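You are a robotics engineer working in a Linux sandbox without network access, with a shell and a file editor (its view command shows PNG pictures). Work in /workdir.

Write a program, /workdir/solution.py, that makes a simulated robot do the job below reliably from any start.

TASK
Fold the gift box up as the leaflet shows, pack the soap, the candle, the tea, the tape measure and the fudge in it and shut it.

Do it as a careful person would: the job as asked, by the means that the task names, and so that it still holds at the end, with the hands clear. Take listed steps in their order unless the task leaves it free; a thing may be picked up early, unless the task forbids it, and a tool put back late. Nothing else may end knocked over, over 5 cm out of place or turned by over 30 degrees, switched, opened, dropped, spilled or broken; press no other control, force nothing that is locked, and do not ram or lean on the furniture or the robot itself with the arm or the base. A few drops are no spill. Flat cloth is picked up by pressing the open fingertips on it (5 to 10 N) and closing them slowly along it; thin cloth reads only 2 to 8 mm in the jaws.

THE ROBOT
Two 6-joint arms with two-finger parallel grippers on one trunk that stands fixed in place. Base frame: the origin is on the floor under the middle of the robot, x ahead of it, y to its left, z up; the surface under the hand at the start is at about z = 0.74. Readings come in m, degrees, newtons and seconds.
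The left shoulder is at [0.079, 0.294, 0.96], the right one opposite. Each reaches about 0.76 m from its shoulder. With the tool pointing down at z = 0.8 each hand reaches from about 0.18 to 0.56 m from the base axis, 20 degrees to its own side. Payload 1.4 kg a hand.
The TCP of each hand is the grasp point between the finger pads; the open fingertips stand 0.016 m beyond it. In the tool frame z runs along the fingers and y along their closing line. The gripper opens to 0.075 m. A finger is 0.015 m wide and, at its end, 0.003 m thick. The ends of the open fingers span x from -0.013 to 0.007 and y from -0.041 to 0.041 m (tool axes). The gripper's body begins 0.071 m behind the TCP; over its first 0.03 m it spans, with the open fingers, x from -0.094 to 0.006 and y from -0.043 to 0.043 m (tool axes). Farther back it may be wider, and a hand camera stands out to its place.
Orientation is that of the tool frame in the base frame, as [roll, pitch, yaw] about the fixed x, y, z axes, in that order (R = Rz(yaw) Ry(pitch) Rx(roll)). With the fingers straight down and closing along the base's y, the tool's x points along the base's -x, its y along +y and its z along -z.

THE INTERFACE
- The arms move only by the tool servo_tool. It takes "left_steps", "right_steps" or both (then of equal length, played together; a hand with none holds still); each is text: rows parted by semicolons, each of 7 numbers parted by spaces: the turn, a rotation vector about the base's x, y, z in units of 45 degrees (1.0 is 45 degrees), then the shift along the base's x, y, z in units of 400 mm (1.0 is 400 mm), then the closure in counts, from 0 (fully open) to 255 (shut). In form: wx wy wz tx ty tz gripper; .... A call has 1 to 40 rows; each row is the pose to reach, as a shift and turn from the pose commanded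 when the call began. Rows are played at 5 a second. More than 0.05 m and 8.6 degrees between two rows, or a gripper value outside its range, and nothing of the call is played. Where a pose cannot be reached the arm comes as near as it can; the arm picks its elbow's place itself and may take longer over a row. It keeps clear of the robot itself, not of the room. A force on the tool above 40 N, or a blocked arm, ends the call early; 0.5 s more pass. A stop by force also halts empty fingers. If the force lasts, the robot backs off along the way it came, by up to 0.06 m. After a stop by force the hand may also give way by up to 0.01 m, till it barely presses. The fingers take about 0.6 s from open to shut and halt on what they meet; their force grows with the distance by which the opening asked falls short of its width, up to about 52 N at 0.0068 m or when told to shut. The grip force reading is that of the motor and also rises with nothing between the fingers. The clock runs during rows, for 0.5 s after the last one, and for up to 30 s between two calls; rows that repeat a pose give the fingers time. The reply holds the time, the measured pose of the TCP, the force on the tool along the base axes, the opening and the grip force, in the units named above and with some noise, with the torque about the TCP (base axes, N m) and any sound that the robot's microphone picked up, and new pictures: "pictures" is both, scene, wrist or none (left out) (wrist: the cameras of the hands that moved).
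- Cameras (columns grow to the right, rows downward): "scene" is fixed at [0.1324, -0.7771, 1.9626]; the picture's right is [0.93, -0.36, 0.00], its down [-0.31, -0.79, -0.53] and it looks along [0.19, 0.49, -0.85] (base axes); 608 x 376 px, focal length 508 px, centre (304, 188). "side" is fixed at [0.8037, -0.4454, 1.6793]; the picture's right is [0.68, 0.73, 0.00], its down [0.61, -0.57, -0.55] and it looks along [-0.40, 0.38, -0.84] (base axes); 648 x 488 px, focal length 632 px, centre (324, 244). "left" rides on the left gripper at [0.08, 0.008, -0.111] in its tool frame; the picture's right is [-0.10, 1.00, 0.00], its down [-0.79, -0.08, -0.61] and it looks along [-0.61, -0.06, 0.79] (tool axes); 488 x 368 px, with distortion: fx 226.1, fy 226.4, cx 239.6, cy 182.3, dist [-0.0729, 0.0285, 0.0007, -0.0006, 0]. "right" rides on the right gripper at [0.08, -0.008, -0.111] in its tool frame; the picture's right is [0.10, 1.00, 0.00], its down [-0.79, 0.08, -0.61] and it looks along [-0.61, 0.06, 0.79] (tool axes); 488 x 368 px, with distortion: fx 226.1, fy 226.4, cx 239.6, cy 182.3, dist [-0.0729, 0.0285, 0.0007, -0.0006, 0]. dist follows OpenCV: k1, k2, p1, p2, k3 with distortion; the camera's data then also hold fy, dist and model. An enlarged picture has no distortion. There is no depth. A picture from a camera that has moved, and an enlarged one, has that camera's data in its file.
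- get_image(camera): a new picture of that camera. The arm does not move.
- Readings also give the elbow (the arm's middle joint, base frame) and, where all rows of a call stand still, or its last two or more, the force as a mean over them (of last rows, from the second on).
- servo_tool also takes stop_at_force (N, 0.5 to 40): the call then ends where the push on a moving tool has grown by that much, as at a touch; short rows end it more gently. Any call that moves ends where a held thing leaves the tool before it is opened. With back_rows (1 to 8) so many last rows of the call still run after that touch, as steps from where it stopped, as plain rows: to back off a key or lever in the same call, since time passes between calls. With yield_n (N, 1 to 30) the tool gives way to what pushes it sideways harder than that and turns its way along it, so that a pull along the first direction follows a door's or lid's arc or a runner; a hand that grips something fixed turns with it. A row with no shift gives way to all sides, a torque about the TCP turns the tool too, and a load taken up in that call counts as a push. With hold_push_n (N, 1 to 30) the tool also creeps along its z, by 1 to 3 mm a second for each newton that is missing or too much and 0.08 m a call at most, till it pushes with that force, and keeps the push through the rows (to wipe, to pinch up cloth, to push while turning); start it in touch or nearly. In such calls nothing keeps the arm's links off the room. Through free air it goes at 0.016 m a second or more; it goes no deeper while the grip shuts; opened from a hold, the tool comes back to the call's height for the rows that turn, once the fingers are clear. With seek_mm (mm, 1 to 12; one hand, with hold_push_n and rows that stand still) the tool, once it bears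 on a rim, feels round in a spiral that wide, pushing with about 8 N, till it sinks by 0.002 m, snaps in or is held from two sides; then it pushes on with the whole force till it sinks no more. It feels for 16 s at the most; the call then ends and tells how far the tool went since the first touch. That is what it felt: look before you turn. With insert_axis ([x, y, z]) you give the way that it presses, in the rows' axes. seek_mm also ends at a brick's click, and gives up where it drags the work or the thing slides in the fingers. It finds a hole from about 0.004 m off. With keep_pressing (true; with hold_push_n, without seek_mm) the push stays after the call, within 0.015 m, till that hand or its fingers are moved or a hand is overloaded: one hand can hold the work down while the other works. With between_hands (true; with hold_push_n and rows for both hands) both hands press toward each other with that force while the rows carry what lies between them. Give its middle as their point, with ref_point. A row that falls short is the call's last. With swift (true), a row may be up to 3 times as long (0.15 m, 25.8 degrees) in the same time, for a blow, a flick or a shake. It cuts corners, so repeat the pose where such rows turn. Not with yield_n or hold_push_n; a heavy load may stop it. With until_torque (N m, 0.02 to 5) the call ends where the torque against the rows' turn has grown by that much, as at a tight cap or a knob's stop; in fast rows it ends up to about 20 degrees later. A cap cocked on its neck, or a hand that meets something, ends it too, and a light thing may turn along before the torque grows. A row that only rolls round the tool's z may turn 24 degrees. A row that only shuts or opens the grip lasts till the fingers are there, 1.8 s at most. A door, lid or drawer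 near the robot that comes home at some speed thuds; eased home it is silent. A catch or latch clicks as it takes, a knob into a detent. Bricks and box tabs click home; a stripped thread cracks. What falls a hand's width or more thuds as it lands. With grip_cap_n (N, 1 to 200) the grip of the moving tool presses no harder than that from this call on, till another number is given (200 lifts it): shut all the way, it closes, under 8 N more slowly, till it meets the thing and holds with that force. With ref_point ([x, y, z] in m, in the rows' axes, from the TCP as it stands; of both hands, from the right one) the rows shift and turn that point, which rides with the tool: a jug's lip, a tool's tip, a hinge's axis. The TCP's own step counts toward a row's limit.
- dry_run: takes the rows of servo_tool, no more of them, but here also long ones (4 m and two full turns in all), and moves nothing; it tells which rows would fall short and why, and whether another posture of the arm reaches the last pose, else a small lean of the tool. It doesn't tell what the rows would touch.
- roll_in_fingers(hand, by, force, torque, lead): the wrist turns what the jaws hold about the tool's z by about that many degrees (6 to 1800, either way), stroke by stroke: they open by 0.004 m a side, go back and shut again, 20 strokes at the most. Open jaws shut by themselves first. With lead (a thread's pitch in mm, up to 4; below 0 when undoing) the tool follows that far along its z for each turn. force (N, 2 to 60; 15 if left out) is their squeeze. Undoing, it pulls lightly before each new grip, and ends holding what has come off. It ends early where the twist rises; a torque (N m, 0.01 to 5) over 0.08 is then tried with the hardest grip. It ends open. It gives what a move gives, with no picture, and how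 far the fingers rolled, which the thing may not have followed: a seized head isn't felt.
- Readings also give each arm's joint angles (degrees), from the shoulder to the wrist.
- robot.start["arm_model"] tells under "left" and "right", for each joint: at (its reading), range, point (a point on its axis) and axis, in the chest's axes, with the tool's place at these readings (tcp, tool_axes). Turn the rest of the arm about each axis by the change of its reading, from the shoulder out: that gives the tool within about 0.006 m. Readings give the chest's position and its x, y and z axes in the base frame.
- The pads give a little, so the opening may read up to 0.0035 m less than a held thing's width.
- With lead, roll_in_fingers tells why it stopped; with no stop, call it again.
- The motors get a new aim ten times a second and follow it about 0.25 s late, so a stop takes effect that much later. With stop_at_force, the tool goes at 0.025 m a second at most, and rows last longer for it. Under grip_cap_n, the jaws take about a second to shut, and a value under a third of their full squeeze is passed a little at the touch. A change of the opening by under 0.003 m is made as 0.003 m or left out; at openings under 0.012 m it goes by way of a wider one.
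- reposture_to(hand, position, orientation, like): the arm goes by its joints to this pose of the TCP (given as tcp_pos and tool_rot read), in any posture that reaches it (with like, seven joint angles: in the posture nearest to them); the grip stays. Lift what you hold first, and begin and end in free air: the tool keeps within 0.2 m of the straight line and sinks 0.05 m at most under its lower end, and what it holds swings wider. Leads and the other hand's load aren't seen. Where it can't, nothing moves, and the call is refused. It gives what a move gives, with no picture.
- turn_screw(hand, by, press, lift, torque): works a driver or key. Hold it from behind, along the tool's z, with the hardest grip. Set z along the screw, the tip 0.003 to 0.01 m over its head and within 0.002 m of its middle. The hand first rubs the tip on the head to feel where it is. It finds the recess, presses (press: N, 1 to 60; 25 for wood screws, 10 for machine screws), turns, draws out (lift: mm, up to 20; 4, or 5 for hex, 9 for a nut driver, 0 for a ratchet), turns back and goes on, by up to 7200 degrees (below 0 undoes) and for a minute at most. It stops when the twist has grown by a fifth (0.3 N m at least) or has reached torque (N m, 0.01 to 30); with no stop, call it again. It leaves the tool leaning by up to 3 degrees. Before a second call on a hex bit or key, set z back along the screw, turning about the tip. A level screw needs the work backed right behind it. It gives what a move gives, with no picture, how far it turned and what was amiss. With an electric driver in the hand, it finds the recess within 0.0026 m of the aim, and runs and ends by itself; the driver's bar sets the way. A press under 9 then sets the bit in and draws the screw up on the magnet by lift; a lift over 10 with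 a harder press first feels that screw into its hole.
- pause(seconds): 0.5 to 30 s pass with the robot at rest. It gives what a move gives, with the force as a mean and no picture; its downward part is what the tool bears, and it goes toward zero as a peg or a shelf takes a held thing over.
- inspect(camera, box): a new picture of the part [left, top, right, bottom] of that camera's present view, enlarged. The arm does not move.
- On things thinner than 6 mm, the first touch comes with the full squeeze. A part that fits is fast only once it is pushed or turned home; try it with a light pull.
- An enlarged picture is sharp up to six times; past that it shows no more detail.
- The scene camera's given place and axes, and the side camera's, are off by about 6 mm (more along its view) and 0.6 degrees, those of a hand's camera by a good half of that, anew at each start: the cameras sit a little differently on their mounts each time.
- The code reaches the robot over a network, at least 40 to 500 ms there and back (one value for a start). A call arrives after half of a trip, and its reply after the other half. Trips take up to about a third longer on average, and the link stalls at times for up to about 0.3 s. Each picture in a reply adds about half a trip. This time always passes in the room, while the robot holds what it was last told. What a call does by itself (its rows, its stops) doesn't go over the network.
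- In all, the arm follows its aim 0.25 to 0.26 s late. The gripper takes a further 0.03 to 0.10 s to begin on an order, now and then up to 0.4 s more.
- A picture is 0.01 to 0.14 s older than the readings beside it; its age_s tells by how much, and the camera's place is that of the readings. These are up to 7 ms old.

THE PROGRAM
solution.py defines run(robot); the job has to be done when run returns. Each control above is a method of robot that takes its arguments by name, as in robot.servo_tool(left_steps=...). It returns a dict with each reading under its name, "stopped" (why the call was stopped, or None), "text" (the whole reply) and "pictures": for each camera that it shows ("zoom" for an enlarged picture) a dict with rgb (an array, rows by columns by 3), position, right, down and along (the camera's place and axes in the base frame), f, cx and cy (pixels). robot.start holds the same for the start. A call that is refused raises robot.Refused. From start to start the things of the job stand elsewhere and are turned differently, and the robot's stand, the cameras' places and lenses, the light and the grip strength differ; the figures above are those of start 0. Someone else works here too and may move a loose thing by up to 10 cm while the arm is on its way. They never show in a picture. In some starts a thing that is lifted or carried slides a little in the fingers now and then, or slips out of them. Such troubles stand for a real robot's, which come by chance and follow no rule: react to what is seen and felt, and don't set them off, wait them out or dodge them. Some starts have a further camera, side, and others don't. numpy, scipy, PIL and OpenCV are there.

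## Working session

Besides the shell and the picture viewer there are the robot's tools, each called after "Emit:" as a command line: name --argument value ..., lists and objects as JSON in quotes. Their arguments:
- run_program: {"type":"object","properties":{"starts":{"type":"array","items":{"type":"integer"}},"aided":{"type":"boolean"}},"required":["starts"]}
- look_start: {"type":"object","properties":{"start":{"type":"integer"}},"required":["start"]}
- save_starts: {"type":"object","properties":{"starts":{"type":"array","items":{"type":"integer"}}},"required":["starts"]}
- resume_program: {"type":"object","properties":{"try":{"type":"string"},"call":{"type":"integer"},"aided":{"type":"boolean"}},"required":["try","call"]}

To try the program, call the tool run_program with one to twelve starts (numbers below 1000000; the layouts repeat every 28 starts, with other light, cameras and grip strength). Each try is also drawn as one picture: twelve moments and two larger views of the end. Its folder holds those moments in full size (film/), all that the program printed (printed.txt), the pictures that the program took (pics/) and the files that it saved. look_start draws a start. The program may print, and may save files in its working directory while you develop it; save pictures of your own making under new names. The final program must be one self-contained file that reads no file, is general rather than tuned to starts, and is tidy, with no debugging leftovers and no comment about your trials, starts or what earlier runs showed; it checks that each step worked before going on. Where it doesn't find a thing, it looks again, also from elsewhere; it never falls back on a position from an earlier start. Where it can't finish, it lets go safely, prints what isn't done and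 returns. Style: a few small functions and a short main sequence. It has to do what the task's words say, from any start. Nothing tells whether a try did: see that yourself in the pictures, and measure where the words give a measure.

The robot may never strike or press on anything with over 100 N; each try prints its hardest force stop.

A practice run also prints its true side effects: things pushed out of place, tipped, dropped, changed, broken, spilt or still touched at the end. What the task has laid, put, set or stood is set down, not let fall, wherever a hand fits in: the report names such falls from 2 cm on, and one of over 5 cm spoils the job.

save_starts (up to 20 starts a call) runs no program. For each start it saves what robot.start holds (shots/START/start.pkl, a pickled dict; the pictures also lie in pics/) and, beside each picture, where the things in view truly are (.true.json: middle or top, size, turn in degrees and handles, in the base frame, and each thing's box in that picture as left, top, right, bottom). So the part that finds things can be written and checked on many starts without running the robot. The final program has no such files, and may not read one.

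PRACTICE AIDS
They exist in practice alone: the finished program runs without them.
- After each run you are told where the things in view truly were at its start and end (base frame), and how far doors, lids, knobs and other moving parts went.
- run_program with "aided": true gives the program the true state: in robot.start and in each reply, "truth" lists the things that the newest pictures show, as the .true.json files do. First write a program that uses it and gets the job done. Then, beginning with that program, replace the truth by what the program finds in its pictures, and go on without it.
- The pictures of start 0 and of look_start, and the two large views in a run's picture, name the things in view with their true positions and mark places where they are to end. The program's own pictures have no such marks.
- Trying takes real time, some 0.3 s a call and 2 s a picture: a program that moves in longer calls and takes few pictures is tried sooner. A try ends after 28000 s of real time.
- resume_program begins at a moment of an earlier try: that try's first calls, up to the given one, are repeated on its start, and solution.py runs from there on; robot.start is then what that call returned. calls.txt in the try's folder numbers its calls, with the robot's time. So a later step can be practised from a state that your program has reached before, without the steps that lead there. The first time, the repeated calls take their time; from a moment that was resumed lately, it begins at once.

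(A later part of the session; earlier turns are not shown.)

```bash
cd /workdir; cat tmp/lg.sh; for s in 9 4; do echo "=== $s"; tmp/lg.sh 088_start$s pack 170 200 | head -60; done
```

```text
#!/bin/bash
# lg.sh RUN FROM_STAGE [width] [last n]
sed -n "/CHECKPOINT $2/,\$p" /workdir/runs/$1/out.txt | sed 's/ f [0-9]*//g; s/ w 0.0//g; s/look moved/LK/; s/inside/in/; s/ fits / /; s/\[\([0-9]*\) [0-9]*s[ 0-9.]*\]/\1/; s/  */ /g' | grep -v '^ File\|^trying' | awk '/ LK |^spot|^drag|^lead|CHECK|TROUBLE/{if (l!="") print l; l=""; print; next} {l=l " ;" $0} END {print l}' | cut -c1-${3:-260} | tail -${4:-1000}
=== 9
CHECKPOINT pack 773
spot [0.422 0.037] 180 score 12.0 (here -4.4)
lead 11/11 by left 87,50,30
 ;776 led | l 76,89,29 d -2,-1,-1 F 2,-1,0 w 2.1
779 LK -5,8,-1 266/42 err -1,4,0.4 FW=89.4(-3.9)
 ;lift (0, -30) 63 ;783 holds wall IW=91.0 | l 3,-91,25 d 3,-3,-2 F -1,0,10 w 9.0 ;787 lifted LF=74.0 LID=13.8 | l 3,-91,24 d 3,-3,-3 F -0,0,11 w 8.7
793 LK 4,-2,-1 285/14 err 2,-0,-0.0 LF=63.7(-2.6) LID=-1.1(+5.3)
 ;lift (0, -30) 63 ;798 holds wall IW=92.2 WT=88.4 | l 4,-85,25 d 4,3,-2 F -2,1,10 w 9.0 ;802 lifted LF=65.0 LID=12.5 | l 4,-85,26 d 4,3,-1 F -1,-0,11 w 9.0
808 LK 2,5,-0 265/18 err 3,-0,0.2 IW=89.6(-0.5) LID=-1.1(+5.0)
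 ;lift (0, -30) 63 ;813 holds wall IW=93.3 WT=87.3 | l 6,-86,24 d 6,2,-3 F 1,0,8 w 8.7 ;817 lifted LID=11.8 | l 5,-86,25 d 5,2,-2 F 1,-2,10 w 8.7
823 LK -5,4,-1 219/32 err -2,0,0.2 IW=89.6(-0.5) LID=-1.2(+3.8) LLW=89.5(+8.1)!
 ;lift (0, -30) 63 ;828 holds wall IW=94.0 WT=86.5 | l 2,-84,27 d 2,4,-0 F -0,-0,9 w 9.0 ;832 lifted LF=64.1 LID=11.5 | l 3,-84,26 d 3,4,-1 F 1,-1,11 w 9.0
838 LK 0,6,-1 217/30 err -4,0,0.1 IW=89.6(-0.5) LID=-0.9(+3.2) LLW=89.5(+8.0)!
 ;lift (0, -15) 54 ;843 holds wall IW=94.7 | l 4,-86,26 d 4,2,-1 F -1,-0,10 w 9.0 ;847 lifted LID=8.1 | l 4,-86,26 d 4,2,-1 F -0,-0,10 w 9.0
853 LK -1,3,0 232/40 err -5,-1,0.2 IW=89.6(-0.5) LID=-1.2(+3.9) LLW=89.5(+7.5)!
 ;lift (0, -30) 63 ;858 holds wall IW=95.2 WT=85.3 | l 5,-85,25 d 5,3,-2 F 0,0,8 w 8.7 ;862 lifted LID=10.3 | l 5,-85,25 d 5,3,-2 F 1,-1,10 w 8.7
868 LK 2,5,-0 230/35 err -3,-0,0.2 LF=63.7(-3.1) IW=89.5(-0.5) LID=-1.3(+4.4) LLW=89.4(+7.5)!
 ;lift (0, -15) 45 ;873 holds wall IW=95.5 | l 5,-86,27 d 5,2,-0 F -0,1,10 w 9.0 ;877 lifted LID=5.3 | l 5,-85,27 d 5,3,-0 F 0,-1,10 w 9.0 ; unsure 214 44
887 LK -1,5,-0 250/15 err -4,0,-0.1 LF=63.0(-3.9)
 ;AGAIN the lid does not stay shut
889 LK 0,-0,0 246/22 err -4,-0,-0.0 LF=63.0(-3.3) RLW=89.3(-3.5)
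 ;sweep (270, 30) tuck (0, -15) ;BEFORE SWEEP 889 ;893 holds wall | l 6,-85,27 d 6,3,-0 F 0,0,10 w 9.0 ;896 swept FW=90.5 LID=19.8 | l 4,-98,27 d 4,-10,0 F -0,-3,10 w 9.0
908 LK -1,-12,-1 105/11 err -2,-1,-0.9
 ;{} ;sweep (270, 0) tuck (0, -15) ;BEFORE SWEEP 911 ;915 holds wall BW=45.1 FW=89.5 WT=84.5 | l 9,-87,29 d 9,1,2 F -1,0,8 w 9.0 ;918 swept LID=46.3 | l 9,-87,29 d 9,1,2 
930 LK 1,2,-0 162/6 err -1,-2,0.0 LF=62.9(-6.8)!
 ;{'LF': 62.9} ;sweep (270, 0) tuck (0, -15) ;BEFORE SWEEP 932 ;936 holds wall BW=39.2 IW=96.3 | l 8,-87,27 d 8,1,-0 F -2,1,9 w 9.0 ;939 swept LID=50.2 | l 9,-87,27 d 9,1
951 LK 2,4,-0 173/8 err -0,0,-0.4 LF=62.7(-9.3)!
 ;{'LF': 62.7} ;AGAIN the lid does not stay shut
955 LK -0,0,0 184/7 err -0,0,-0.2 LF=62.7(-10.0)!
 ;sweep (180, 15) tuck (0, -15) ;BEFORE SWEEP 955 ;959 holds wall | l 9,-87,27 d 9,1,-0 F -1,1,9 w 9.0 ;962 swept LID=47.7 | l 9,-87,26 d 9,1,-1 F -1,1,10 w 9.0 ;966 swep
994 LK -17,-22,-10 45/81 UNSURE err -17,-23,-10.1 BOXWRONG
 ;{} ;sweep (270, 0) tuck (0, -15) ;BEFORE SWEEP 996 ;999 swept BW=60.6 LBE=92.6 LF=32.8 LID=62.0 RBE=88.2 ;1000 swept BW=63.3 LBE=102.8 LID=61.1 LLW=87.5 RBE=93.7 | r -1
1010 LK 16,-53,13 109/31 UNSURE err -6,2,-0.6
 ;{} ;sweep (180, 15) tuck (0, -15) ;BEFORE SWEEP 1012 ;1015 swept BW=59.0 LBE=91.2 LLW=86.1 RBE=90.7 RLW=87.4 ;1016 swept BW=62.2 LBE=101.3 RBE=92.0 | r -8,21,114 d -8,-
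1044 LK 9,-118,3 53/78 UNSURE err -8,15,-4.0 BOXWRONG FW=89.4(-3.8) IW=89.5(-0.8)
 ;{'WT': 83.5, 'FW': 89.4, 'IW': 95.6} ;AGAIN the lid does not stay shut
TROUBLE the lid does not stay shut

=== 4
CHECKPOINT pack 743
spot [0.39 0.012] 180 score 11.8 (here -99.0)
lead 11/11 by left 87,50,30
 ;746 led IW=98.2 | l 78,91,27 d -1,0,-4 F 2,-2,0 w 2.2
749 LK -1,3,-2 295/39 err 2,3,0.4 RBE=90.1(+5.9) RS=90.0(+20.2)! RFE=89.6(+8.7)! IW=89.5(-0.0)
 ;lift (0, -15) 54 ;753 holds wall IW=99.1 | l 4,-87,24 d 4,1,-3 F -1,-1,10 w 8.9 ;757 lifted IW=98.3 LF=57.0 LID=13.4 WT=82.2 | l 4,-88,24 d 4,0,-3 F -0,-1,12 w 8.8
763 LK -1,-1,1 240/29 err 1,-2,0.9 IW=89.5(-0.0) RFE=89.6(+9.7)! LID=-1.5(+3.0) LLW=88.5(-3.8)
 ;lift (0, -15) 54 ;768 holds wall IW=97.6 WT=82.9 | l 7,-83,24 d 7,5,-3 F 1,-1,10 w 8.9 ;772 lifted LID=11.9 | l 7,-84,24 d 7,4,-3 F 1,-2,10 w 8.8
778 LK -1,4,1 233/20 err 0,-2,0.7 IW=89.5(+0.0) RFE=89.6(+9.7)! LID=-1.5(+5.6) LLW=88.5(-5.3)
 ;lift (0, -15) 54 ;783 holds wall IW=96.2 WT=84.3 | l 7,-83,24 d 7,5,-3 F -2,1,10 w 9.0 ;787 lifted LF=55.5 LID=11.4 | l 7,-83,25 d 7,5,-2 F 1,-2,10 w 8.9
793 LK -1,5,1 240/19 err 1,-1,0.9 IW=89.5(+0.0) LF=57.8(-2.9) RFE=89.6(+10.3)! LID=-1.5(+6.3)! LLW=88.5(-4.4)
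 ;lift (0, -15) 54 ;798 holds wall IW=94.9 WT=85.7 | l 7,-83,25 d 7,5,-2 F -1,1,10 w 9.0 ;802 lifted LF=55.4 LID=10.2 | l 7,-84,25 d 7,4,-2 F 1,-0,12 w 8.9
808 LK 0,4,0 239/15 err 1,-1,0.6 IW=89.6(+0.1) RFE=89.6(+10.3)! LID=-1.6(+5.5) LLW=88.4(-5.0)
 ;lift (0, -30) 63 ;813 holds wall IW=94.2 WT=86.4 | l 5,-84,24 d 5,4,-3 F -1,-1,11 w 9.0 ;817 lifted LID=11.6 | l 5,-84,24 d 5,4,-3 F 1,-0,10 w 8.9
823 LK -1,3,0 219/9 err 1,-1,0.6 LF=56.6(-4.1) IW=89.5(+0.1) RFE=89.6(+10.3)! LID=-1.7(+6.1)! LLW=88.4(-3.9)
 ;lift (0, -30) 63 ;828 holds wall IW=93.3 WT=87.3 | l 7,-82,24 d 7,6,-3 F -1,0,11 w 9.0 ;832 lifted LF=52.5 LID=10.6 | l 7,-83,25 d 7,5,-2 F -1,-1,12 w 8.9
838 LK 1,5,0 222/10 err 1,-1,0.6 LF=56.0(-4.1) IW=89.6(+0.2) RFE=89.6(+10.3)! LID=-1.4(+6.1)! LLW=88.4(-3.1)
 ;lift (0, -30) 63 ;843 holds wall IW=92.7 | l 6,-84,25 d 6,4,-2 F -1,1,10 w 9.0 ;847 lifted LF=53.3 LID=9.5 WT=88.0 | l 6,-83,25 d 6,5,-2 F 1,-0,11 w 9.0
853 LK -0,3,1 228/10 err 2,-2,0.6 IW=89.6(+0.2) LF=55.4(-4.3) RFE=89.6(+10.8)! LID=-1.6(+6.3)! LLW=88.4(-3.1)
 ;AGAIN the lid does not stay shut
859 LK -1,2,0 218/11 err 0,-0,0.7 LF=55.4(-3.9)
 ;lift (0, -30) 63 ;863 holds wall IW=93.3 WT=87.3 | l 5,-86,24 d 5,2,-3 F -1,2,10 w 9.0 ;867 lifted LF=54.5 LID=9.1 | l 4,-86,25 d 4,2,-2 F -0,-0,12 w 8.9
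873 LK 1,1,-0 220/13 err 2,-1,0.6 IW=89.5(+0.2) LF=55.7(-3.7) RFE=89.6(+11.4)! LID=-1.5(+4.9)
 ;lift (0, -15) 63 ;878 holds wall IW=92.6 WT=88.0 | l 4,-85,24 d 4,3,-3 F -1,-0,10 w 9.0 ;882 lifted LF=54.3 LID=9.6 | l 4,-85,24 d 4,3,-3 F -0,-0,11 w 8.9
888 LK -2,2,0 267/25 err 1,-1,0.7 IW=89.5(+0.3) RFE=89.6(+11.4)! LF=56.2(-4.3) LID=-1.6(+7.0)! LLW=88.3(+4.4)
 ;lift (0, -15) 54 ;893 holds wall IW=92.8 | l 4,-86,26 d 4,2,-1 F -0,1,10 w 9.0 ;897 lifted LF=54.7 LID=7.1 | l 5,-86,25 d 5,2,-2 F 0,-2,12 w 8.9
903 LK -1,1,0 273/28 err -0,-2,0.6 IW=89.5(+0.4) LF=55.0(-4.2) RFE=89.6(+11.4)! LID=-1.4(+6.2)! LLW=88.3(+4.9)
 ;sweep (180, 30) tuck (0, -30) ;BEFORE SWEEP 903 ;907 holds wall IW=92.2 | l 4,-83,25 d 4,5,-2 F -0,-0,10 w 9.0 ;910 swept LF=59.2 LID=20.8 WT=88.8 | l 4,-84,25 d 4,4,-2
941 LK -1,1,1 198/24 err 1,1,0.5
 ;{} ;AGAIN the lid does not stay shut
945 LK -0,-0,0 203/24 err 1,1,0.5
 ;sweep (180, 15) tuck (0, -30) ;BEFORE SWEEP 945 ;948 swept BW=57.1 LID=63.7 RBE=89.1 ;949 swept BW=60.5 LBE=103.3 LF=10.8 LID=62.7 LLW=86.9 | r -13,19,114 d -13,-8,22 F
977 LK 19,-120,15 213/29 err 2,-1,0.1
 ;{} ;sweep (180, 30) tuck (0, -15) ;BEFORE SWEEP 979 ;982 swept BW=37.2 LF=67.9 LID=76.9 RBE=94.6 ;983 swept BW=38.2 RBE=95.6 | r 7,35,83 d 7,7,-11 F -0,1,2 ;985 taken o
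1011 LK 1,40,-5 19/222 UNSURE err 17,191,-7.5 BOXWRONG FW=89.4(-3.8) IW=89.5(+0.4)
 ;{'WT': 86.3, 'FW': 89.4, 'IW': 92.8, 'LFE': 89.6} ;sweep (180, 15) tuck (0, -15) ;BEFORE SWEEP 1013 ;1016 swept BW=15.5 LF=97.1 LID=55.3 ;1017 swept | r 5,28,84 d 5,1,-
1045 LK -7,33,3 78/120 UNSURE err 15,225,-4.8 BOXWRONG FW=89.4(-50.6)! RS=89.4(+5.1)
 ;{'WT': 86.3, 'FW': 89.4, 'IW': 92.8, 'LFE': 89.6, 'RS': 89.4} ;AGAIN the lid does not stay shut
TROUBLE the lid does not stay shut
```

View /workdir/runs/088_start9/sheet.png

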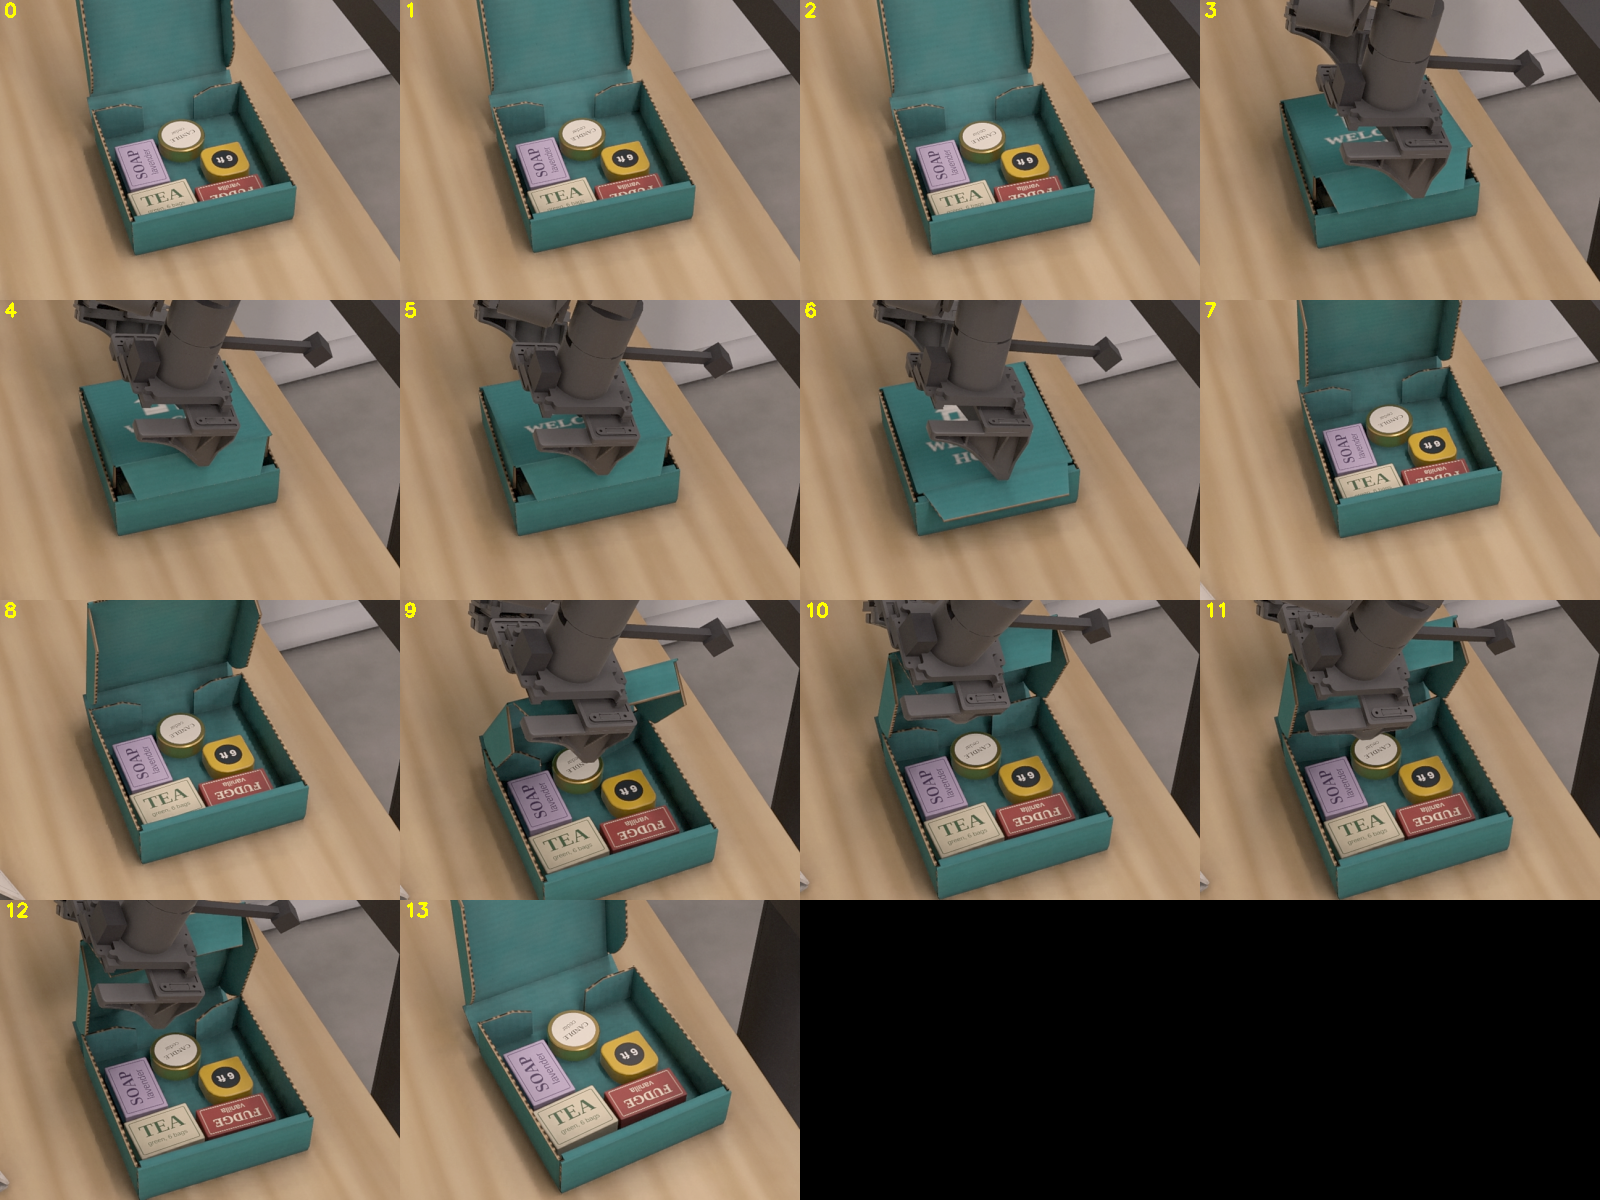

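```bash
cd /workdir; cl() { sed 's/ f [0-9]*//g; s/ w 0.0//g; s/look moved/LK/; s/ fits / /; s/\[\([0-9]*\) [0-9]*s[ 0-9.]*\]/\1/; s/  */ /g' | cut -c1-210; }; sed -n '/BEFORE SWEEP 889/,/BEFORE SWEEP 996/p' runs/088_start9/out.txt | cl; echo ==== 4;  sed -n '/BEFORE SWEEP 903/,/BEFORE SWEEP 945/p' runs/088_start4/out.txt | cl
```

```text
BEFORE SWEEP 889
893 holds wall | l 6,-85,27 d 6,3,-0 F 0,0,10 w 9.0
896 swept FW=90.5 LID=19.8 | l 4,-98,27 d 4,-10,0 F -0,-3,10 w 9.0
900 swept BW=90.5 LID=58.3 | r -2,25,90 d -2,-3,-2 F -0,-0,3
 NOTE 901 stopped in row 19 (left hand): the arm was blocked (arm near the other arm); the commanded pose is now the measured one [2.2, -0.1, 1.4] [-1.4, -1.0, 0.3]
trying again: stopped in row 19 (left hand): the arm was blocked (arm near
 lid 25716,10985,10448,12585,10635
908 LK -1,-12,-1 105/11 err -2,-1,-0.9
{}
sweep (270, 0) tuck (0, -15)
BEFORE SWEEP 911
915 holds wall BW=45.1 FW=89.5 WT=84.5 | l 9,-87,29 d 9,1,2 F -1,0,8 w 9.0
918 swept LID=46.3 | l 9,-87,29 d 9,1,2 F 1,0,9 w 9.0
922 swept BW=90.5 LID=62.3 | r 2,22,93 d 2,-6,-0 F -1,-1,2
 NOTE 923 left hand out of reach, approached as far as the arm can: row 19 (row 19: the arm would meet the other arm; short by 0.005 m and 1.0 degrees) [3.3, -0.2, 0.5] [-0.5, -0.1, 0.8]
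 NOTE 923 stopped in row 19 (left hand): the arm was blocked (arm near the other arm); the commanded pose is now the measured one [3.3, -0.2, 0.5] [-0.5, -0.1, 0.8]
trying again: stopped in row 19 (left hand): the arm was blocked (arm near
 lid 23486,8659,14219,15614,11554
930 LK 1,2,-0 162/6 err -1,-2,0.0 LF=62.9(-6.8)!
{'LF': 62.9}
sweep (270, 0) tuck (0, -15)
BEFORE SWEEP 932
936 holds wall BW=39.2 IW=96.3 | l 8,-87,27 d 8,1,-0 F -2,1,9 w 9.0
939 swept LID=50.2 | l 9,-87,27 d 9,1,-0 F -2,1,10 w 9.0
943 swept BW=90.1 LID=63.1 | r 2,23,91 d 2,-4,-1 F -0,0,2
 NOTE 944 stopped in row 19 (left hand): the arm was blocked (arm near the other arm); the commanded pose is now the measured one [2.6, 0.0, 0.8] [0.0, -0.9, -0.1]
trying again: stopped in row 19 (left hand): the arm was blocked (arm near
 lid 23127,8698,14324,15737,11320
951 LK 2,4,-0 173/8 err -0,0,-0.4 LF=62.7(-9.3)!
{'LF': 62.7}
AGAIN the lid does not stay shut
955 LK -0,0,0 184/7 err -0,0,-0.2 LF=62.7(-10.0)!
sweep (180, 15) tuck (0, -15)
BEFORE SWEEP 955
959 holds wall | l 9,-87,27 d 9,1,-0 F -1,1,9 w 9.0
962 swept LID=47.7 | l 9,-87,26 d 9,1,-1 F -1,1,10 w 9.0
966 swept BW=88.8 LID=62.7 | r 3,25,94 d 3,-3,-1 F -1,-0,2
968 taken over BW=90.5 IW=95.6 LID=75.7 WT=83.5 | l 11,-87,93 d 11,-9,-2 F -1,1,0 w 74.7 | r 2,27,89 d 2,-1,-7 F 0,1,1
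972 key 0 | l 7,-70,87 d 7,-10,-2 F 3,-1,0 w 74.7 | r -1,97,32 d -1,-1,0 F 2,0,1
973 key 1 BW=89.4 LF=78.4 LID=78.0 | l 11,-46,80 d 11,-14,-0 F 2,-11,3 w 75.0 | r -0,98,31 d -0,0,-1 F 3,11,2
974 key 2 BW=88.6 FW=90.4 LID=78.8 | l 11,-46,79 d 11,-14,-1 F 3,-11,5 w 75.0 | r -0,99,30 d -0,1,-2 F 2,13,2
975 key 3 | l 11,-46,81 d 11,-11,19 F 0,-8,12 w 75.0 | r -0,99,30 d -0,1,-2 F 3,12,1
978 key 4 FW=89.4 LF=77.0 | l 7,-49,76 d 7,-7,13 F 0,1,4 w 75.0 | r -2,97,32 d -2,-1,-0 F 2,1,1
981 key 5 BW=90.5 FW=90.4 LF=27.6 LID=87.1 | l 6,-52,65 d 6,-2,3 F 2,-1,7 w 74.7 | r -3,98,31 d -3,0,-1 F 1,1,1
982 key 6 FW=89.5 LBE=89.6 LF=7.9 LID=88.6 | l 7,-52,63 d 7,0,9 F 0,-1,15 w 74.4 | r -3,98,31 d -3,0,-1 F 2,0,-0
983 key 7 LF=7.1 | l 7,-52,62 d 7,0,9 F 1,-1,18 w 74.4 | r -3,98,32 d -3,-0,-0 F 1,-0,0
986 up BW=87.4 LF=31.1 LID=72.3 | r -3,98,31 d -3,-0,-1 F 1,1,1
 lid 23618,10035,5355,8557,9668
 unsure 42 97
 unsure 45 81
994 LK -17,-22,-10 45/81 UNSURE err -17,-23,-10.1 BOXWRONG
{}
sweep (270, 0) tuck (0, -15)
BEFORE SWEEP 996
==== 4
BEFORE SWEEP 903
907 holds wall IW=92.2 | l 4,-83,25 d 4,5,-2 F -0,-0,10 w 9.0
910 swept LF=59.2 LID=20.8 WT=88.8 | l 4,-84,25 d 4,4,-2 F 1,0,10 w 8.9
914 swept BW=90.5 LID=59.7 | r 0,24,95 d 0,-4,3 F 0,0,3
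916 taken over IW=91.4 LID=76.5 WT=87.8 | l 8,-84,89 d 8,-4,-7 F -2,1,0 w 74.6 | r 3,25,89 d 3,-2,-3 F -1,-0,1
921 key 0 BW=89.0 LID=79.3 | l 5,-67,82 d 5,-6,-7 F 1,-2,1 w 74.6 | r -6,98,34 d -6,0,2 F 1,1,1
922 key 1 BW=86.4 LBE=89.3 LF=69.0 LID=82.8 | l 9,-47,76 d 9,-14,-4 F 3,-13,7 w 75.0 | r -5,98,33 d -5,0,1 F 2,9,2
923 key 2 | l 9,-47,75 d 9,-14,-5 F 3,-14,8 w 75.0 | r -5,99,33 d -5,1,1 F 2,11,1
924 key 3 IW=92.5 LF=57.2 LFE=90.8 LID=86.3 WT=86.6 | l 9,-50,68 d 9,-14,6 F 3,-10,13 w 75.0 | r -5,99,33 d -5,1,1 F 1,8,0
927 key 4 BW=88.0 LF=44.0 LFE=89.6 LID=87.4 | l 5,-52,67 d 5,-10,4 F -0,1,3 w 74.6 | r -6,97,35 d -6,-1,3 F 1,2,1
930 key 5 BW=87.3 LF=5.6 LID=91.4 | l 6,-53,63 d 6,-3,1 F 3,-3,10 w 74.5 | r -6,97,34 d -6,-1,2 F 1,-0,1
931 key 6 LF=-11.2 | l 6,-54,62 d 6,-2,8 F 4,-3,18 w 74.3 | r -6,98,34 d -6,-0,2 F 1,1,1
932 key 7 LF=-12.8 | l 5,-53,63 d 5,-1,9 F 4,-2,25 w 74.2 | r -6,98,34 d -6,-0,2 F 0,2,0
935 up LF=10.1 LID=76.1 RLW=90.7 | r -6,98,34 d -6,-0,2 F 1,1,-0
 lid 9913,11672,5235,18294,20113
941 LK -1,1,1 198/24 err 1,1,0.5
{}
AGAIN the lid does not stay shut
945 LK -0,-0,0 203/24 err 1,1,0.5
sweep (180, 15) tuck (0, -30)
BEFORE SWEEP 945
```

View /workdir/runs/088_start4/sheet.png

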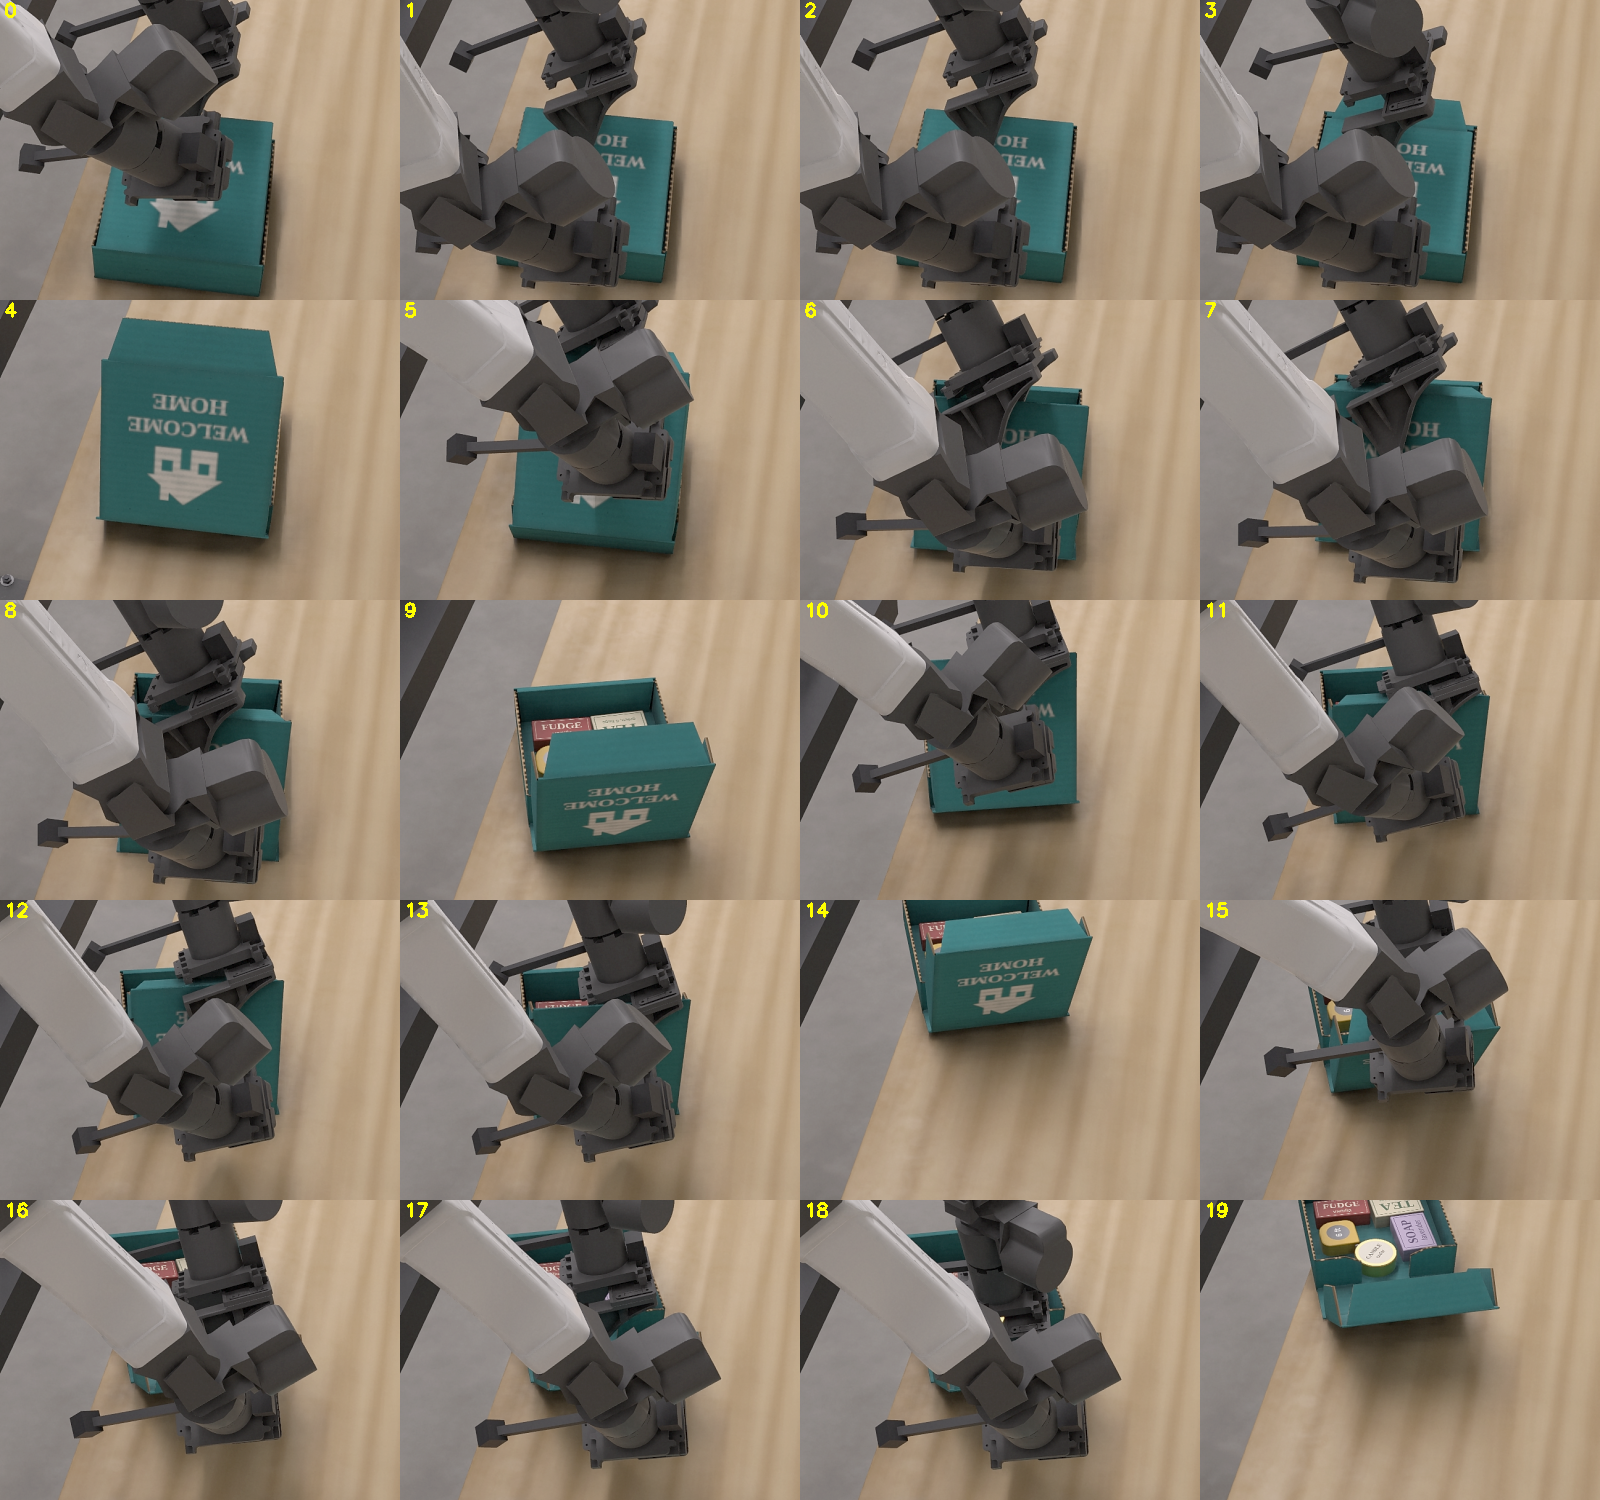

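```bash
cd /workdir; cat > tmp/cl.sh <<'EOF'
#!/bin/bash
sed 's/ f [0-9]*//g; s/ w 0.0//g; s/look moved/LK/; s/ fits / /; s/\[\([0-9]*\) [0-9]*s[ 0-9.]*\]/\1/; s/  */ /g' | cut -c1-${1:-210}
EOF
chmod +x tmp/cl.sh; for s in 0 1 3 4 6 7 8 9 10 12 33 13; do echo "== $s: $(grep CHECKPOINT runs/088_start$s/out.txt | awk '{printf "%s %s, ", $2, $3}') | $(grep 'AGAIN' runs/088_start$s/out.txt | cut -c7-50 | uniq -c | tr -s ' ' | tr '\n' ';') | wrong $(grep -c BOXWRONG runs/088_start$s/out.txt)"; done; echo; tmp/lg.sh 088_start0 sides 230 | head -40
```

```text
== 0: survey 38, clear 126, sides 407, ears 484,  |  1 the inner wall does not click in; | wrong 0
== 1: survey 39, clear 112, sides 374, ears 452, front 518, wings 729, pack 822, shut 1058,  |  2 the lid does not stay shut; | wrong 1
== 3: survey 38, clear 93, sides 330, ears 405, front 448, wings 599, pack 686,  |  3 the lid does not stay shut; | wrong 0
== 4: survey 38, clear 130, sides 364, ears 438, front 476, wings 657, pack 743,  |  3 the lid does not stay shut; | wrong 2
== 6: survey 38, clear 110, sides 338, ears 413, front 475,  |  3 found no place for the box that suits the ne; | wrong 0
== 7: survey 38, clear 110, sides 350, ears 427, front 469,  |  3 found no place for the box that suits the ne; | wrong 0
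== 8: survey 38, clear 93, sides 290, ears 366, front 409, wings 602, pack 681,  |  3 the lid does not stay shut; | wrong 0
== 9: survey 39, clear 109, sides 372, ears 446, front 491, wings 688, pack 773,  |  3 the lid does not stay shut; | wrong 2
== 10: survey 38, clear 117, sides 322, ears 399, front 442, wings 614, pack 698,  |  3 the lid does not stay shut; | wrong 3
== 12: survey 38, clear 128, sides 418, ears 495, front 590,  |  3 found no place for the box that suits the ne; | wrong 18
== 33: survey 38,  |  3 the things cannot be cleared away; | wrong 0
== 13: survey 38, clear 86, sides 434, ears 510, front 579, wings 739, pack 828,  |  3 the lid does not stay shut; | wrong 1

CHECKPOINT sides 407
spot [0.415 0.136] 172 score 11.3 (here -99.0)
lead 11/11 by left 88,50,30
 ;410 led RS=86.3 | l 61,-56,30 d -0,-1,-1 F 0,2,-0 w 2.0
413 LK 1,-3,0 349/11 err 1,-1,-0.1 RBE=-20.8(+22.9)! RFE=-20.8(+3.7)
 ;413 pin at [(-0.03, 0.22, 0)]: [12. 0.099] | l 83,54,72 d -5,2,1 F 1,1,-1 w 30.1 ;421 holds RFE flip 1 BW=-2.2 LID=1.8 RFE=-17.4 | l 97,-130,26 d -3,0,1 F 4,-1,2 w 2.4 | r -28,223,7 d 2,3,4 F 1,-0,21 w 59.5 ;422 top BW=-0.0 LID=
427 LK -1,0,-0 345/2 err -0,-0,-0.1 RFE=89.7(-2.0)
 ;427 pin at [(0.03, 0.22, 0)]: [8.818 0.042] RS=88.8 | l 42,-84,70 d -2,-1,0 F -1,-0,-1 w 35.0 | r -29,221,67 d 1,1,-3 F -1,-0,-1 w 59.7 ;435 holds LFE flip -1 | l -87,-136,29 d -1,2,-0 F -1,-0,0 w 2.4 | r 33,227,6 d 3,7,3 F 1,3,
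441 LK 0,1,-0 298/3 err -0,0,-0.2 LFE=90.0(+0.7) LS=82.8(-0.1)
spot [ 0.381 -0.068] -156 score 12.0 (here -99.0)
lead 11/11 by right 88,50,30
 ;445 led | r 59,301,28 d 5,3,-3 F -1,-1,-1 w 2.0
448 LK 6,-4,-0 331/3 err -2,-1,-0.5 RLW=0.2(-4.8)
 ;448 pin at [(-0.03, -0.17, 0)]: [5.388 0.033] | r 79,54,69 d -2,-0,-2 F -0,-0,-1 w 30.1 ;456 holds RBE flip 1 | l -27,-170,5 d 3,-0,2 F 0,0,18 w 60.2 | r 104,133,24 d 1,4,-1 F 2,0,0 w 2.4 ;458 top FW=-1.0 RBE=163.1 RS=89.7 | l -
463 LK -0,-1,0 427/1 err -3,-1,0.1 RBE=93.0(-3.0) RFE=89.6(+4.0)
spot [ 0.424 -0.038] 180 score 5.2 (here -99.0)
lead 11/11 by right 88,50,30
 ;467 led FW=-0.0 RS=85.9 | r 42,7,29 d -1,2,-2 F 2,1,-0 w 2.0
470 LK -0,0,0 327/0 err 1,-1,-0.3 RFE=89.6(+3.8) RLW=0.2(-6.1)!
 ;470 pin at [(-0.03, -0.17, 0)]: [-13.6 0. ] | r 87,51,70 d -2,1,-1 F -0,1,-1 w 30.1 ;478 holds LBE flip -1 LBE=0.9 | l -27,-166,5 d 3,4,2 F 0,0,17 w 60.2 | r -85,140,26 d 0,2,-3 F -2,1,0 w 2.6 ;479 top LBE=162.8 LS=90.6 | l -26,
484 LK 1,-1,-0 289/2 err 0,-2,-0.6 LBE=91.4(-1.4) LFE=89.9(+3.9) LS=83.0(-2.2) RFE=89.5(+4.3)
CHECKPOINT ears 484
 ;484 pin at [(0, 0.025, 0)]: [12. 0.055] | l -32,-165,69 d -1,4,-1 F -0,-0,-1 w 60.2 | r -37,85,70 d 0,2,-0 F 1,-0,-1 w 35.2 ;491 let go | r 3,24,9 d 3,-1,6 F 2,4,24 ;493 rolled | l 10,-92,36 d 10,1,-21 F 0,-0,1 w 64.3 | r 3,24,9
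505 LK -2,1,-0 299/8 err 1,-1,-0.1 LFE=90.0(-1.3) FW=0.0(-3.1) RBE=92.9(-3.4) LS=79.7(+0.2)
 ;505 pin at [(0, 0.025, 0)]: [12. 0.055] | l 1,-88,71 d -1,0,1 F 0,-1,-1 w 15.0 | r -1,25,74 d -3,1,1 F 1,1,-1 w 15.0 ;512 let go | r -0,26,9 d -0,1,6 F 1,4,24 ;514 rolled | l 8,-92,35 d 8,2,-22 F 0,-0,0 w 66.5 | r -1,26,9 d -1,1
526 LK -3,-2,-0 284/5 err 0,1,-0.3 LFE=90.0(-1.1) FW=-0.0(-3.2) RBE=92.9(-3.6) LS=77.4(-0.1)
 ;526 pin at [(0, 0.025, 0)]: [12. 0.055] | l 2,-86,71 d -1,0,1 F -0,1,-2 w 15.0 | r -1,30,73 d -4,4,-0 F -0,-0,-1 w 15.0 ;533 let go FW=0.8 | r -1,24,10 d -1,-1,7 F 2,4,25 ;535 rolled | l 9,-91,36 d 9,3,-21 F -0,0,0 w 64.9 | r -1
547 LK -2,-3,-0 285/4 err -0,0,-0.3 LFE=90.0(-1.1) FW=0.0(-3.1) RBE=92.8(-3.2)
 ;547 pin at [(0, 0.025, 0)]: [12. 0.055] LS=75.7 | l 1,-84,72 d -2,1,2 F -1,0,-1 w 15.0 | r 2,30,74 d -1,1,1 F 0,0,-1 w 15.0 ;554 let go | r 1,23,9 d 1,-2,6 F 2,3,26 ;556 rolled | l 10,-91,35 d 10,3,-22 F -0,0,-0 w 64.3 | r 1,24,
568 LK -2,-4,-0 280/2 err 0,0,-0.4 LFE=90.0(-1.1) FW=0.0(-3.1) RBE=92.8(-3.2)
 ;568 pin at [(0, 0.025, 0)]: [12. 0.055] LS=73.7 | l 1,-82,71 d -2,2,1 F 0,1,-1 w 15.0 | r 1,30,73 d -2,1,-0 F 1,0,-1 w 15.0 ;575 let go | r -1,24,9 d -1,-1,6 F 2,4,26 ;577 rolled | l 10,-91,34 d 10,2,-23 F 1,-0,1 w 63.8 | r -1,2
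589 LK -2,-2,-0 284/7 err 0,1,-0.4 LFE=90.0(-1.1) FW=0.0(-3.0) RBE=92.7(-3.1)
 ;589 pin at [(0, 0.025, 0)]: [12. 0.053] | l 1,-85,73 d -1,0,3 F -1,-0,-1 w 15.0 | r -0,28,74 d -2,0,0 F 0,0,-0 w 15.0 ;596 let go IW=1.4 WT=1.3 | r -2,23,9 d -2,-2,6 F 4,5,25 ;598 rolled | l 20,-93,35 d 20,0,-22 F -0,-1,1 w 63.6
610 LK -2,-3,-0 254/3 err 0,1,-0.5 RFE=75.1(+13.0)! FW=0.0(-2.6) RBE=92.7(-3.7) RS=85.9(-4.8)
 ;AGAIN the inner wall does not click in
616 LK 0,-0,-0 292/8 err 1,1,-0.6
 ;616 pin at [(0, 0.025, 0)]: [12. 0.053]  ;622 let go IW=0.0 | r 0,20,9 d 0,-5,6 F 2,4,24 ;624 rolled | l 22,-94,34 d 22,-0,-23 F 0,0,0 w 64.9 | r 1,20,9 d 1,-5,6 F 1,3,23 ;625 rolling | l 23,-112,19 d 23,-17,-31 F 0,1,1 w 64.9 |
636 LK -2,-3,-0 259/6 err 1,1,-0.6 RFE=71.8(+13.0)! FW=0.0(-2.6) RBE=92.6(-4.2) RS=85.9(-4.8)
 ;636 pin at [(0, 0.025, 0)]: [12. 0.053] | l 1,-79,72 d -1,5,2 F -0,0,-1 w 15.0 | r 1,26,75 d -0,-2,2 F -0,-0,-2 w 15.0 ; NOTE 642 stopped in row 19 (left hand): LIMIT at 40 N [0.0, 0.1, 1.1] [0.6, -2.5, 5.7]
646 LK -2,-2,-0 356/4 err -0,-1,-0.7 RBE=92.6(-5.0) IW=-0.1(+3.4)! RS=85.9(-5.5) FW=0.1(-2.7) RFE=71.9(+12.9)!
```

```bash
cd /workdir; tmp/lg.sh 088_start6 front 200 | tail -32; echo; echo ==== 7; tmp/lg.sh 088_start7 front 200 | tail -24
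```

```text
 ; skid 4,7 ;537 pressed LLW in 28 to 70 lean 30 | r -88,215,5 d 3,3,2 F -2,1,27 w 74.5 ;538 closed | r -87,215,6 d 0,3,3 F -3,-0,19 w 70.7 ;539 top LLW=66.3 | r -81,212,22 d -7,-0,3 F -3,-0,18 w 54.7
543 LK -0,-0,-0 291/3 err 1,-0,-0.4 LLW=31.6(+0.4) RLW=0.6(+5.0)
spot [ 0.441 -0.018] 156 score 12.0 (here 3.4)
lead 11/11 by left 87,50,30
 ;547 led | l 78,32,28 d 1,3,-2 F 3,-2,0 w 2.0
550 LK 5,-1,1 256/1 err 4,-0,0.4
 ;557 pressed LLW in 31 to 117 lean 30 | r -86,242,2 d 2,-0,-2 F -1,-3,25 w 74.1 ;558 closed LLW=32.5 | r -85,241,4 d -1,-1,0 F -3,-0,19 w 64.3 ;559 top LLW=65.9 | r -73,237,15 d -10,-5,3 F -4,0,19 w 
563 LK 18,-3,-3 276/7 err 6,3,0.2 LLW=36.4(-4.5) RLW=0.6(+4.8) RBE=89.3(+3.2) RS=89.2(+5.2)
 ;568 pressed LLW in 32 to 119 lean 30 | r -85,243,3 d 2,1,-2 F -2,-1,24 w 73.4 ;569 closed LLW=48.3 | r -80,244,3 d 3,2,-1 F -2,-1,19 w 61.5 ;570 top LLW=124.9 | r -63,242,12 d -0,0,-1 F -2,-0,24 w 2
574 LK 1,-1,-0 285/14 err 6,2,0.3 LLW=65.8(-3.5) RLW=0.6(+4.8) RBE=89.3(+4.2) RS=89.2(+5.5)
 ;579 pressed LLW in 47 to 167 lean 23 | r -70,243,3 d 2,1,-1 F -1,-0,27 w 74.5 ;580 closed LLW=75.1 | r -64,243,3 d 5,1,-1 F -1,-1,20 w 60.5 ;581 top LLW=169.7 | r -45,241,9 d -2,-1,1 F -1,-0,20 w 14
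585 LK -0,-0,0 261/18 err 6,2,0.5 LLW=91.7(-1.8) LBE=87.9(-3.5) RLW=0.6(+4.8) RBE=89.3(+3.8) RS=89.2(+6.5)!
spot [ 0.564 -0.128] 140 score 12.0 (here -99.0)
lead 11/11 by right 84,50,30
 ;588 led RS=91.6 | r -85,79,27 d 2,3,-3 F 2,2,2 w 2.0
591 LK -3,-2,-1 315/23 err 1,3,-1.3 FW=89.4(-3.4) RLW=0.6(+4.7)
 ; skid -5,0 ;599 pressed RLW in 16 to 44 lean 29 | r 105,243,-2 d 1,1,3 F -1,0,29 w 74.8 ;600 closed | r 101,240,-1 d -3,-2,4 F -1,0,29 w 52.0 ;601 top RLW=35.9 | r 103,242,15 d 14,-1,5 F 4,0,19 w 38
605 LK 6,-1,1 264/7 err 2,2,-0.8 RLW=14.8(+4.3) LF=65.3(+3.1)
 ;610 pressed RLW in 29 to 72 lean 30 | r 89,244,0 d -2,2,2 F 1,0,28 w 74.5 ;611 closed | r 84,242,3 d -3,0,5 F 1,-0,24 w 64.6 ;612 top RLW=64.8 | r 81,245,18 d 3,3,6 F 3,0,22 w 52.0
616 LK 2,0,0 258/7 err 4,2,-0.3 RLW=30.7(+4.1) LLW=91.6(-5.4) RS=91.5(+5.1)
 ; skid 5,4 ;624 pressed RLW in 33 to 119 lean 30 | r 86,241,0 d 0,-1,1 F 1,1,28 w 73.8 ;625 closed RLW=31.6 | r 81,239,3 d -1,-3,4 F 1,0,23 w 63.6 ;626 top RLW=104.6 | r 74,241,14 d 12,-1,5 F 7,0,21 
630 LK 1,-1,0 295/14 err 5,2,-0.2 RLW=54.4(+3.0) LLW=91.5(-6.2)! RS=91.5(+6.0) LS=89.2(-4.9)
spot [ 0.564 -0.128] 140 score -96.0 (here -99.0)
 ;AGAIN found no place for the box that suits the next step
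634 LK -3,0,-1 281/3 err 1,2,-0.7 LLW=91.5(-3.2)
spot [ 0.564 -0.128] 140 score -96.0 (here -99.0)
 ;AGAIN found no place for the box that suits the next step
636 LK -0,-0,-0 282/1 err 1,2,-0.8 LLW=91.5(-3.2)
spot [ 0.564 -0.128] 140 score -96.0 (here -99.0)
 ;AGAIN found no place for the box that suits the next step
TROUBLE found no place for the box that suits the next step


==== 7
 ;553 pressed LLW in 31 to 119 lean 30 | l -89,239,3 d -0,-3,-0 F -3,0,28 w 74.4 ;554 closed LLW=42.4 | l -79,243,6 d 6,1,3 F -2,0,25 w 61.6 ;555 top LLW=119.1 | l -67,242,16 d -4,0,5 F -7,1,23 w 26.5
559 LK 0,-0,-0 293/2 err 0,-0,0.6 LLW=63.0(-3.1) LF=64.1(-5.3) LBE=90.2(+5.1) RBE=90.2(+3.1)
spot [0.259 0.147] -32 score 10.7 (here 1.1)
lead 11/11 by left 86,50,30
 ;562 led RS=90.4 | l 15,7,28 d -3,1,-2 F 2,0,-1 w 2.1
565 LK -4,3,0 269/1 err -0,-2,0.5 RBE=90.2(+4.0)
 ; skid 2,4 ;573 pressed LLW in 47 to 167 lean 24 | l -70,212,5 d 3,0,2 F -3,1,28 w 74.9 ;574 closed LLW=70.9 | l -64,214,5 d 5,2,3 F -4,-0,23 w 60.3 ;575 top LLW=169.3 | l -47,212,11 d -3,-0,3 F -3,-
579 LK -0,-1,0 248/1 err -1,-2,0.2 LLW=91.1(+1.2) RBE=90.2(+3.1)
 ;584 pressed RLW in 15 to 43 lean 29 | l 102,239,6 d -2,-3,3 F 1,1,28 w 74.9 ;585 closed | l 95,239,5 d -9,-3,3 F -2,0,27 w 55.4 ;586 top RLW=13.6 | l 95,239,17 d 6,-3,0 F 6,-0,15 w 39.5
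590 LK -4,1,1 235/1 err -1,-3,0.4 RLW=13.6(+1.1) LF=64.0(-3.0) RBE=90.2(+4.3) LBE=90.2(+3.2)
 ; skid 6,0 ;598 pressed RLW in 28 to 81 lean 38 | l 90,241,6 d -2,-1,4 F -1,0,26 w 74.9 ;599 closed RLW=14.8 | l 87,242,6 d -1,0,3 F 1,-1,19 w 66.8 ;600 top RLW=74.4 | l 81,240,24 d 7,-2,4 F 3,-1,21 
604 LK -1,0,0 260/0 err -1,-2,0.5 RLW=36.1(-2.2) LF=63.9(-3.1) RBE=90.1(+3.8) LBE=90.1(+3.4)
 ;609 pressed RLW in 33 to 118 lean 30 | l 85,241,7 d -2,-1,4 F -1,2,28 w 74.9 ;610 closed RLW=43.7 | l 80,240,6 d -3,-2,3 F -1,0,17 w 62.7 ;611 top RLW=118.6 | l 65,239,16 d 2,-3,4 F 2,-0,22 w 28.3
615 LK -1,0,0 270/2 err -0,-2,0.7 RLW=62.3(-3.2) LF=63.9(-4.4) RBE=90.1(+4.7)
spot [0.259 0.147] -32 score -96.0 (here -99.0)
 ;AGAIN found no place for the box that suits the next step
619 LK -0,0,0 225/0 err -0,-2,0.7 LF=63.9(-3.8) LBE=90.1(+3.4) RLW=62.3(-3.6)
spot [0.259 0.147] -32 score -96.0 (here -99.0)
 ;AGAIN found no place for the box that suits the next step
621 LK -0,0,0 219/0 err -0,-2,0.8 LF=63.9(-3.3) LBE=90.1(+3.5) RLW=62.3(-3.9)
spot [0.259 0.147] -32 score -96.0 (here -99.0)
 ;AGAIN found no place for the box that suits the next step
TROUBLE found no place for the box that suits the next step
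```

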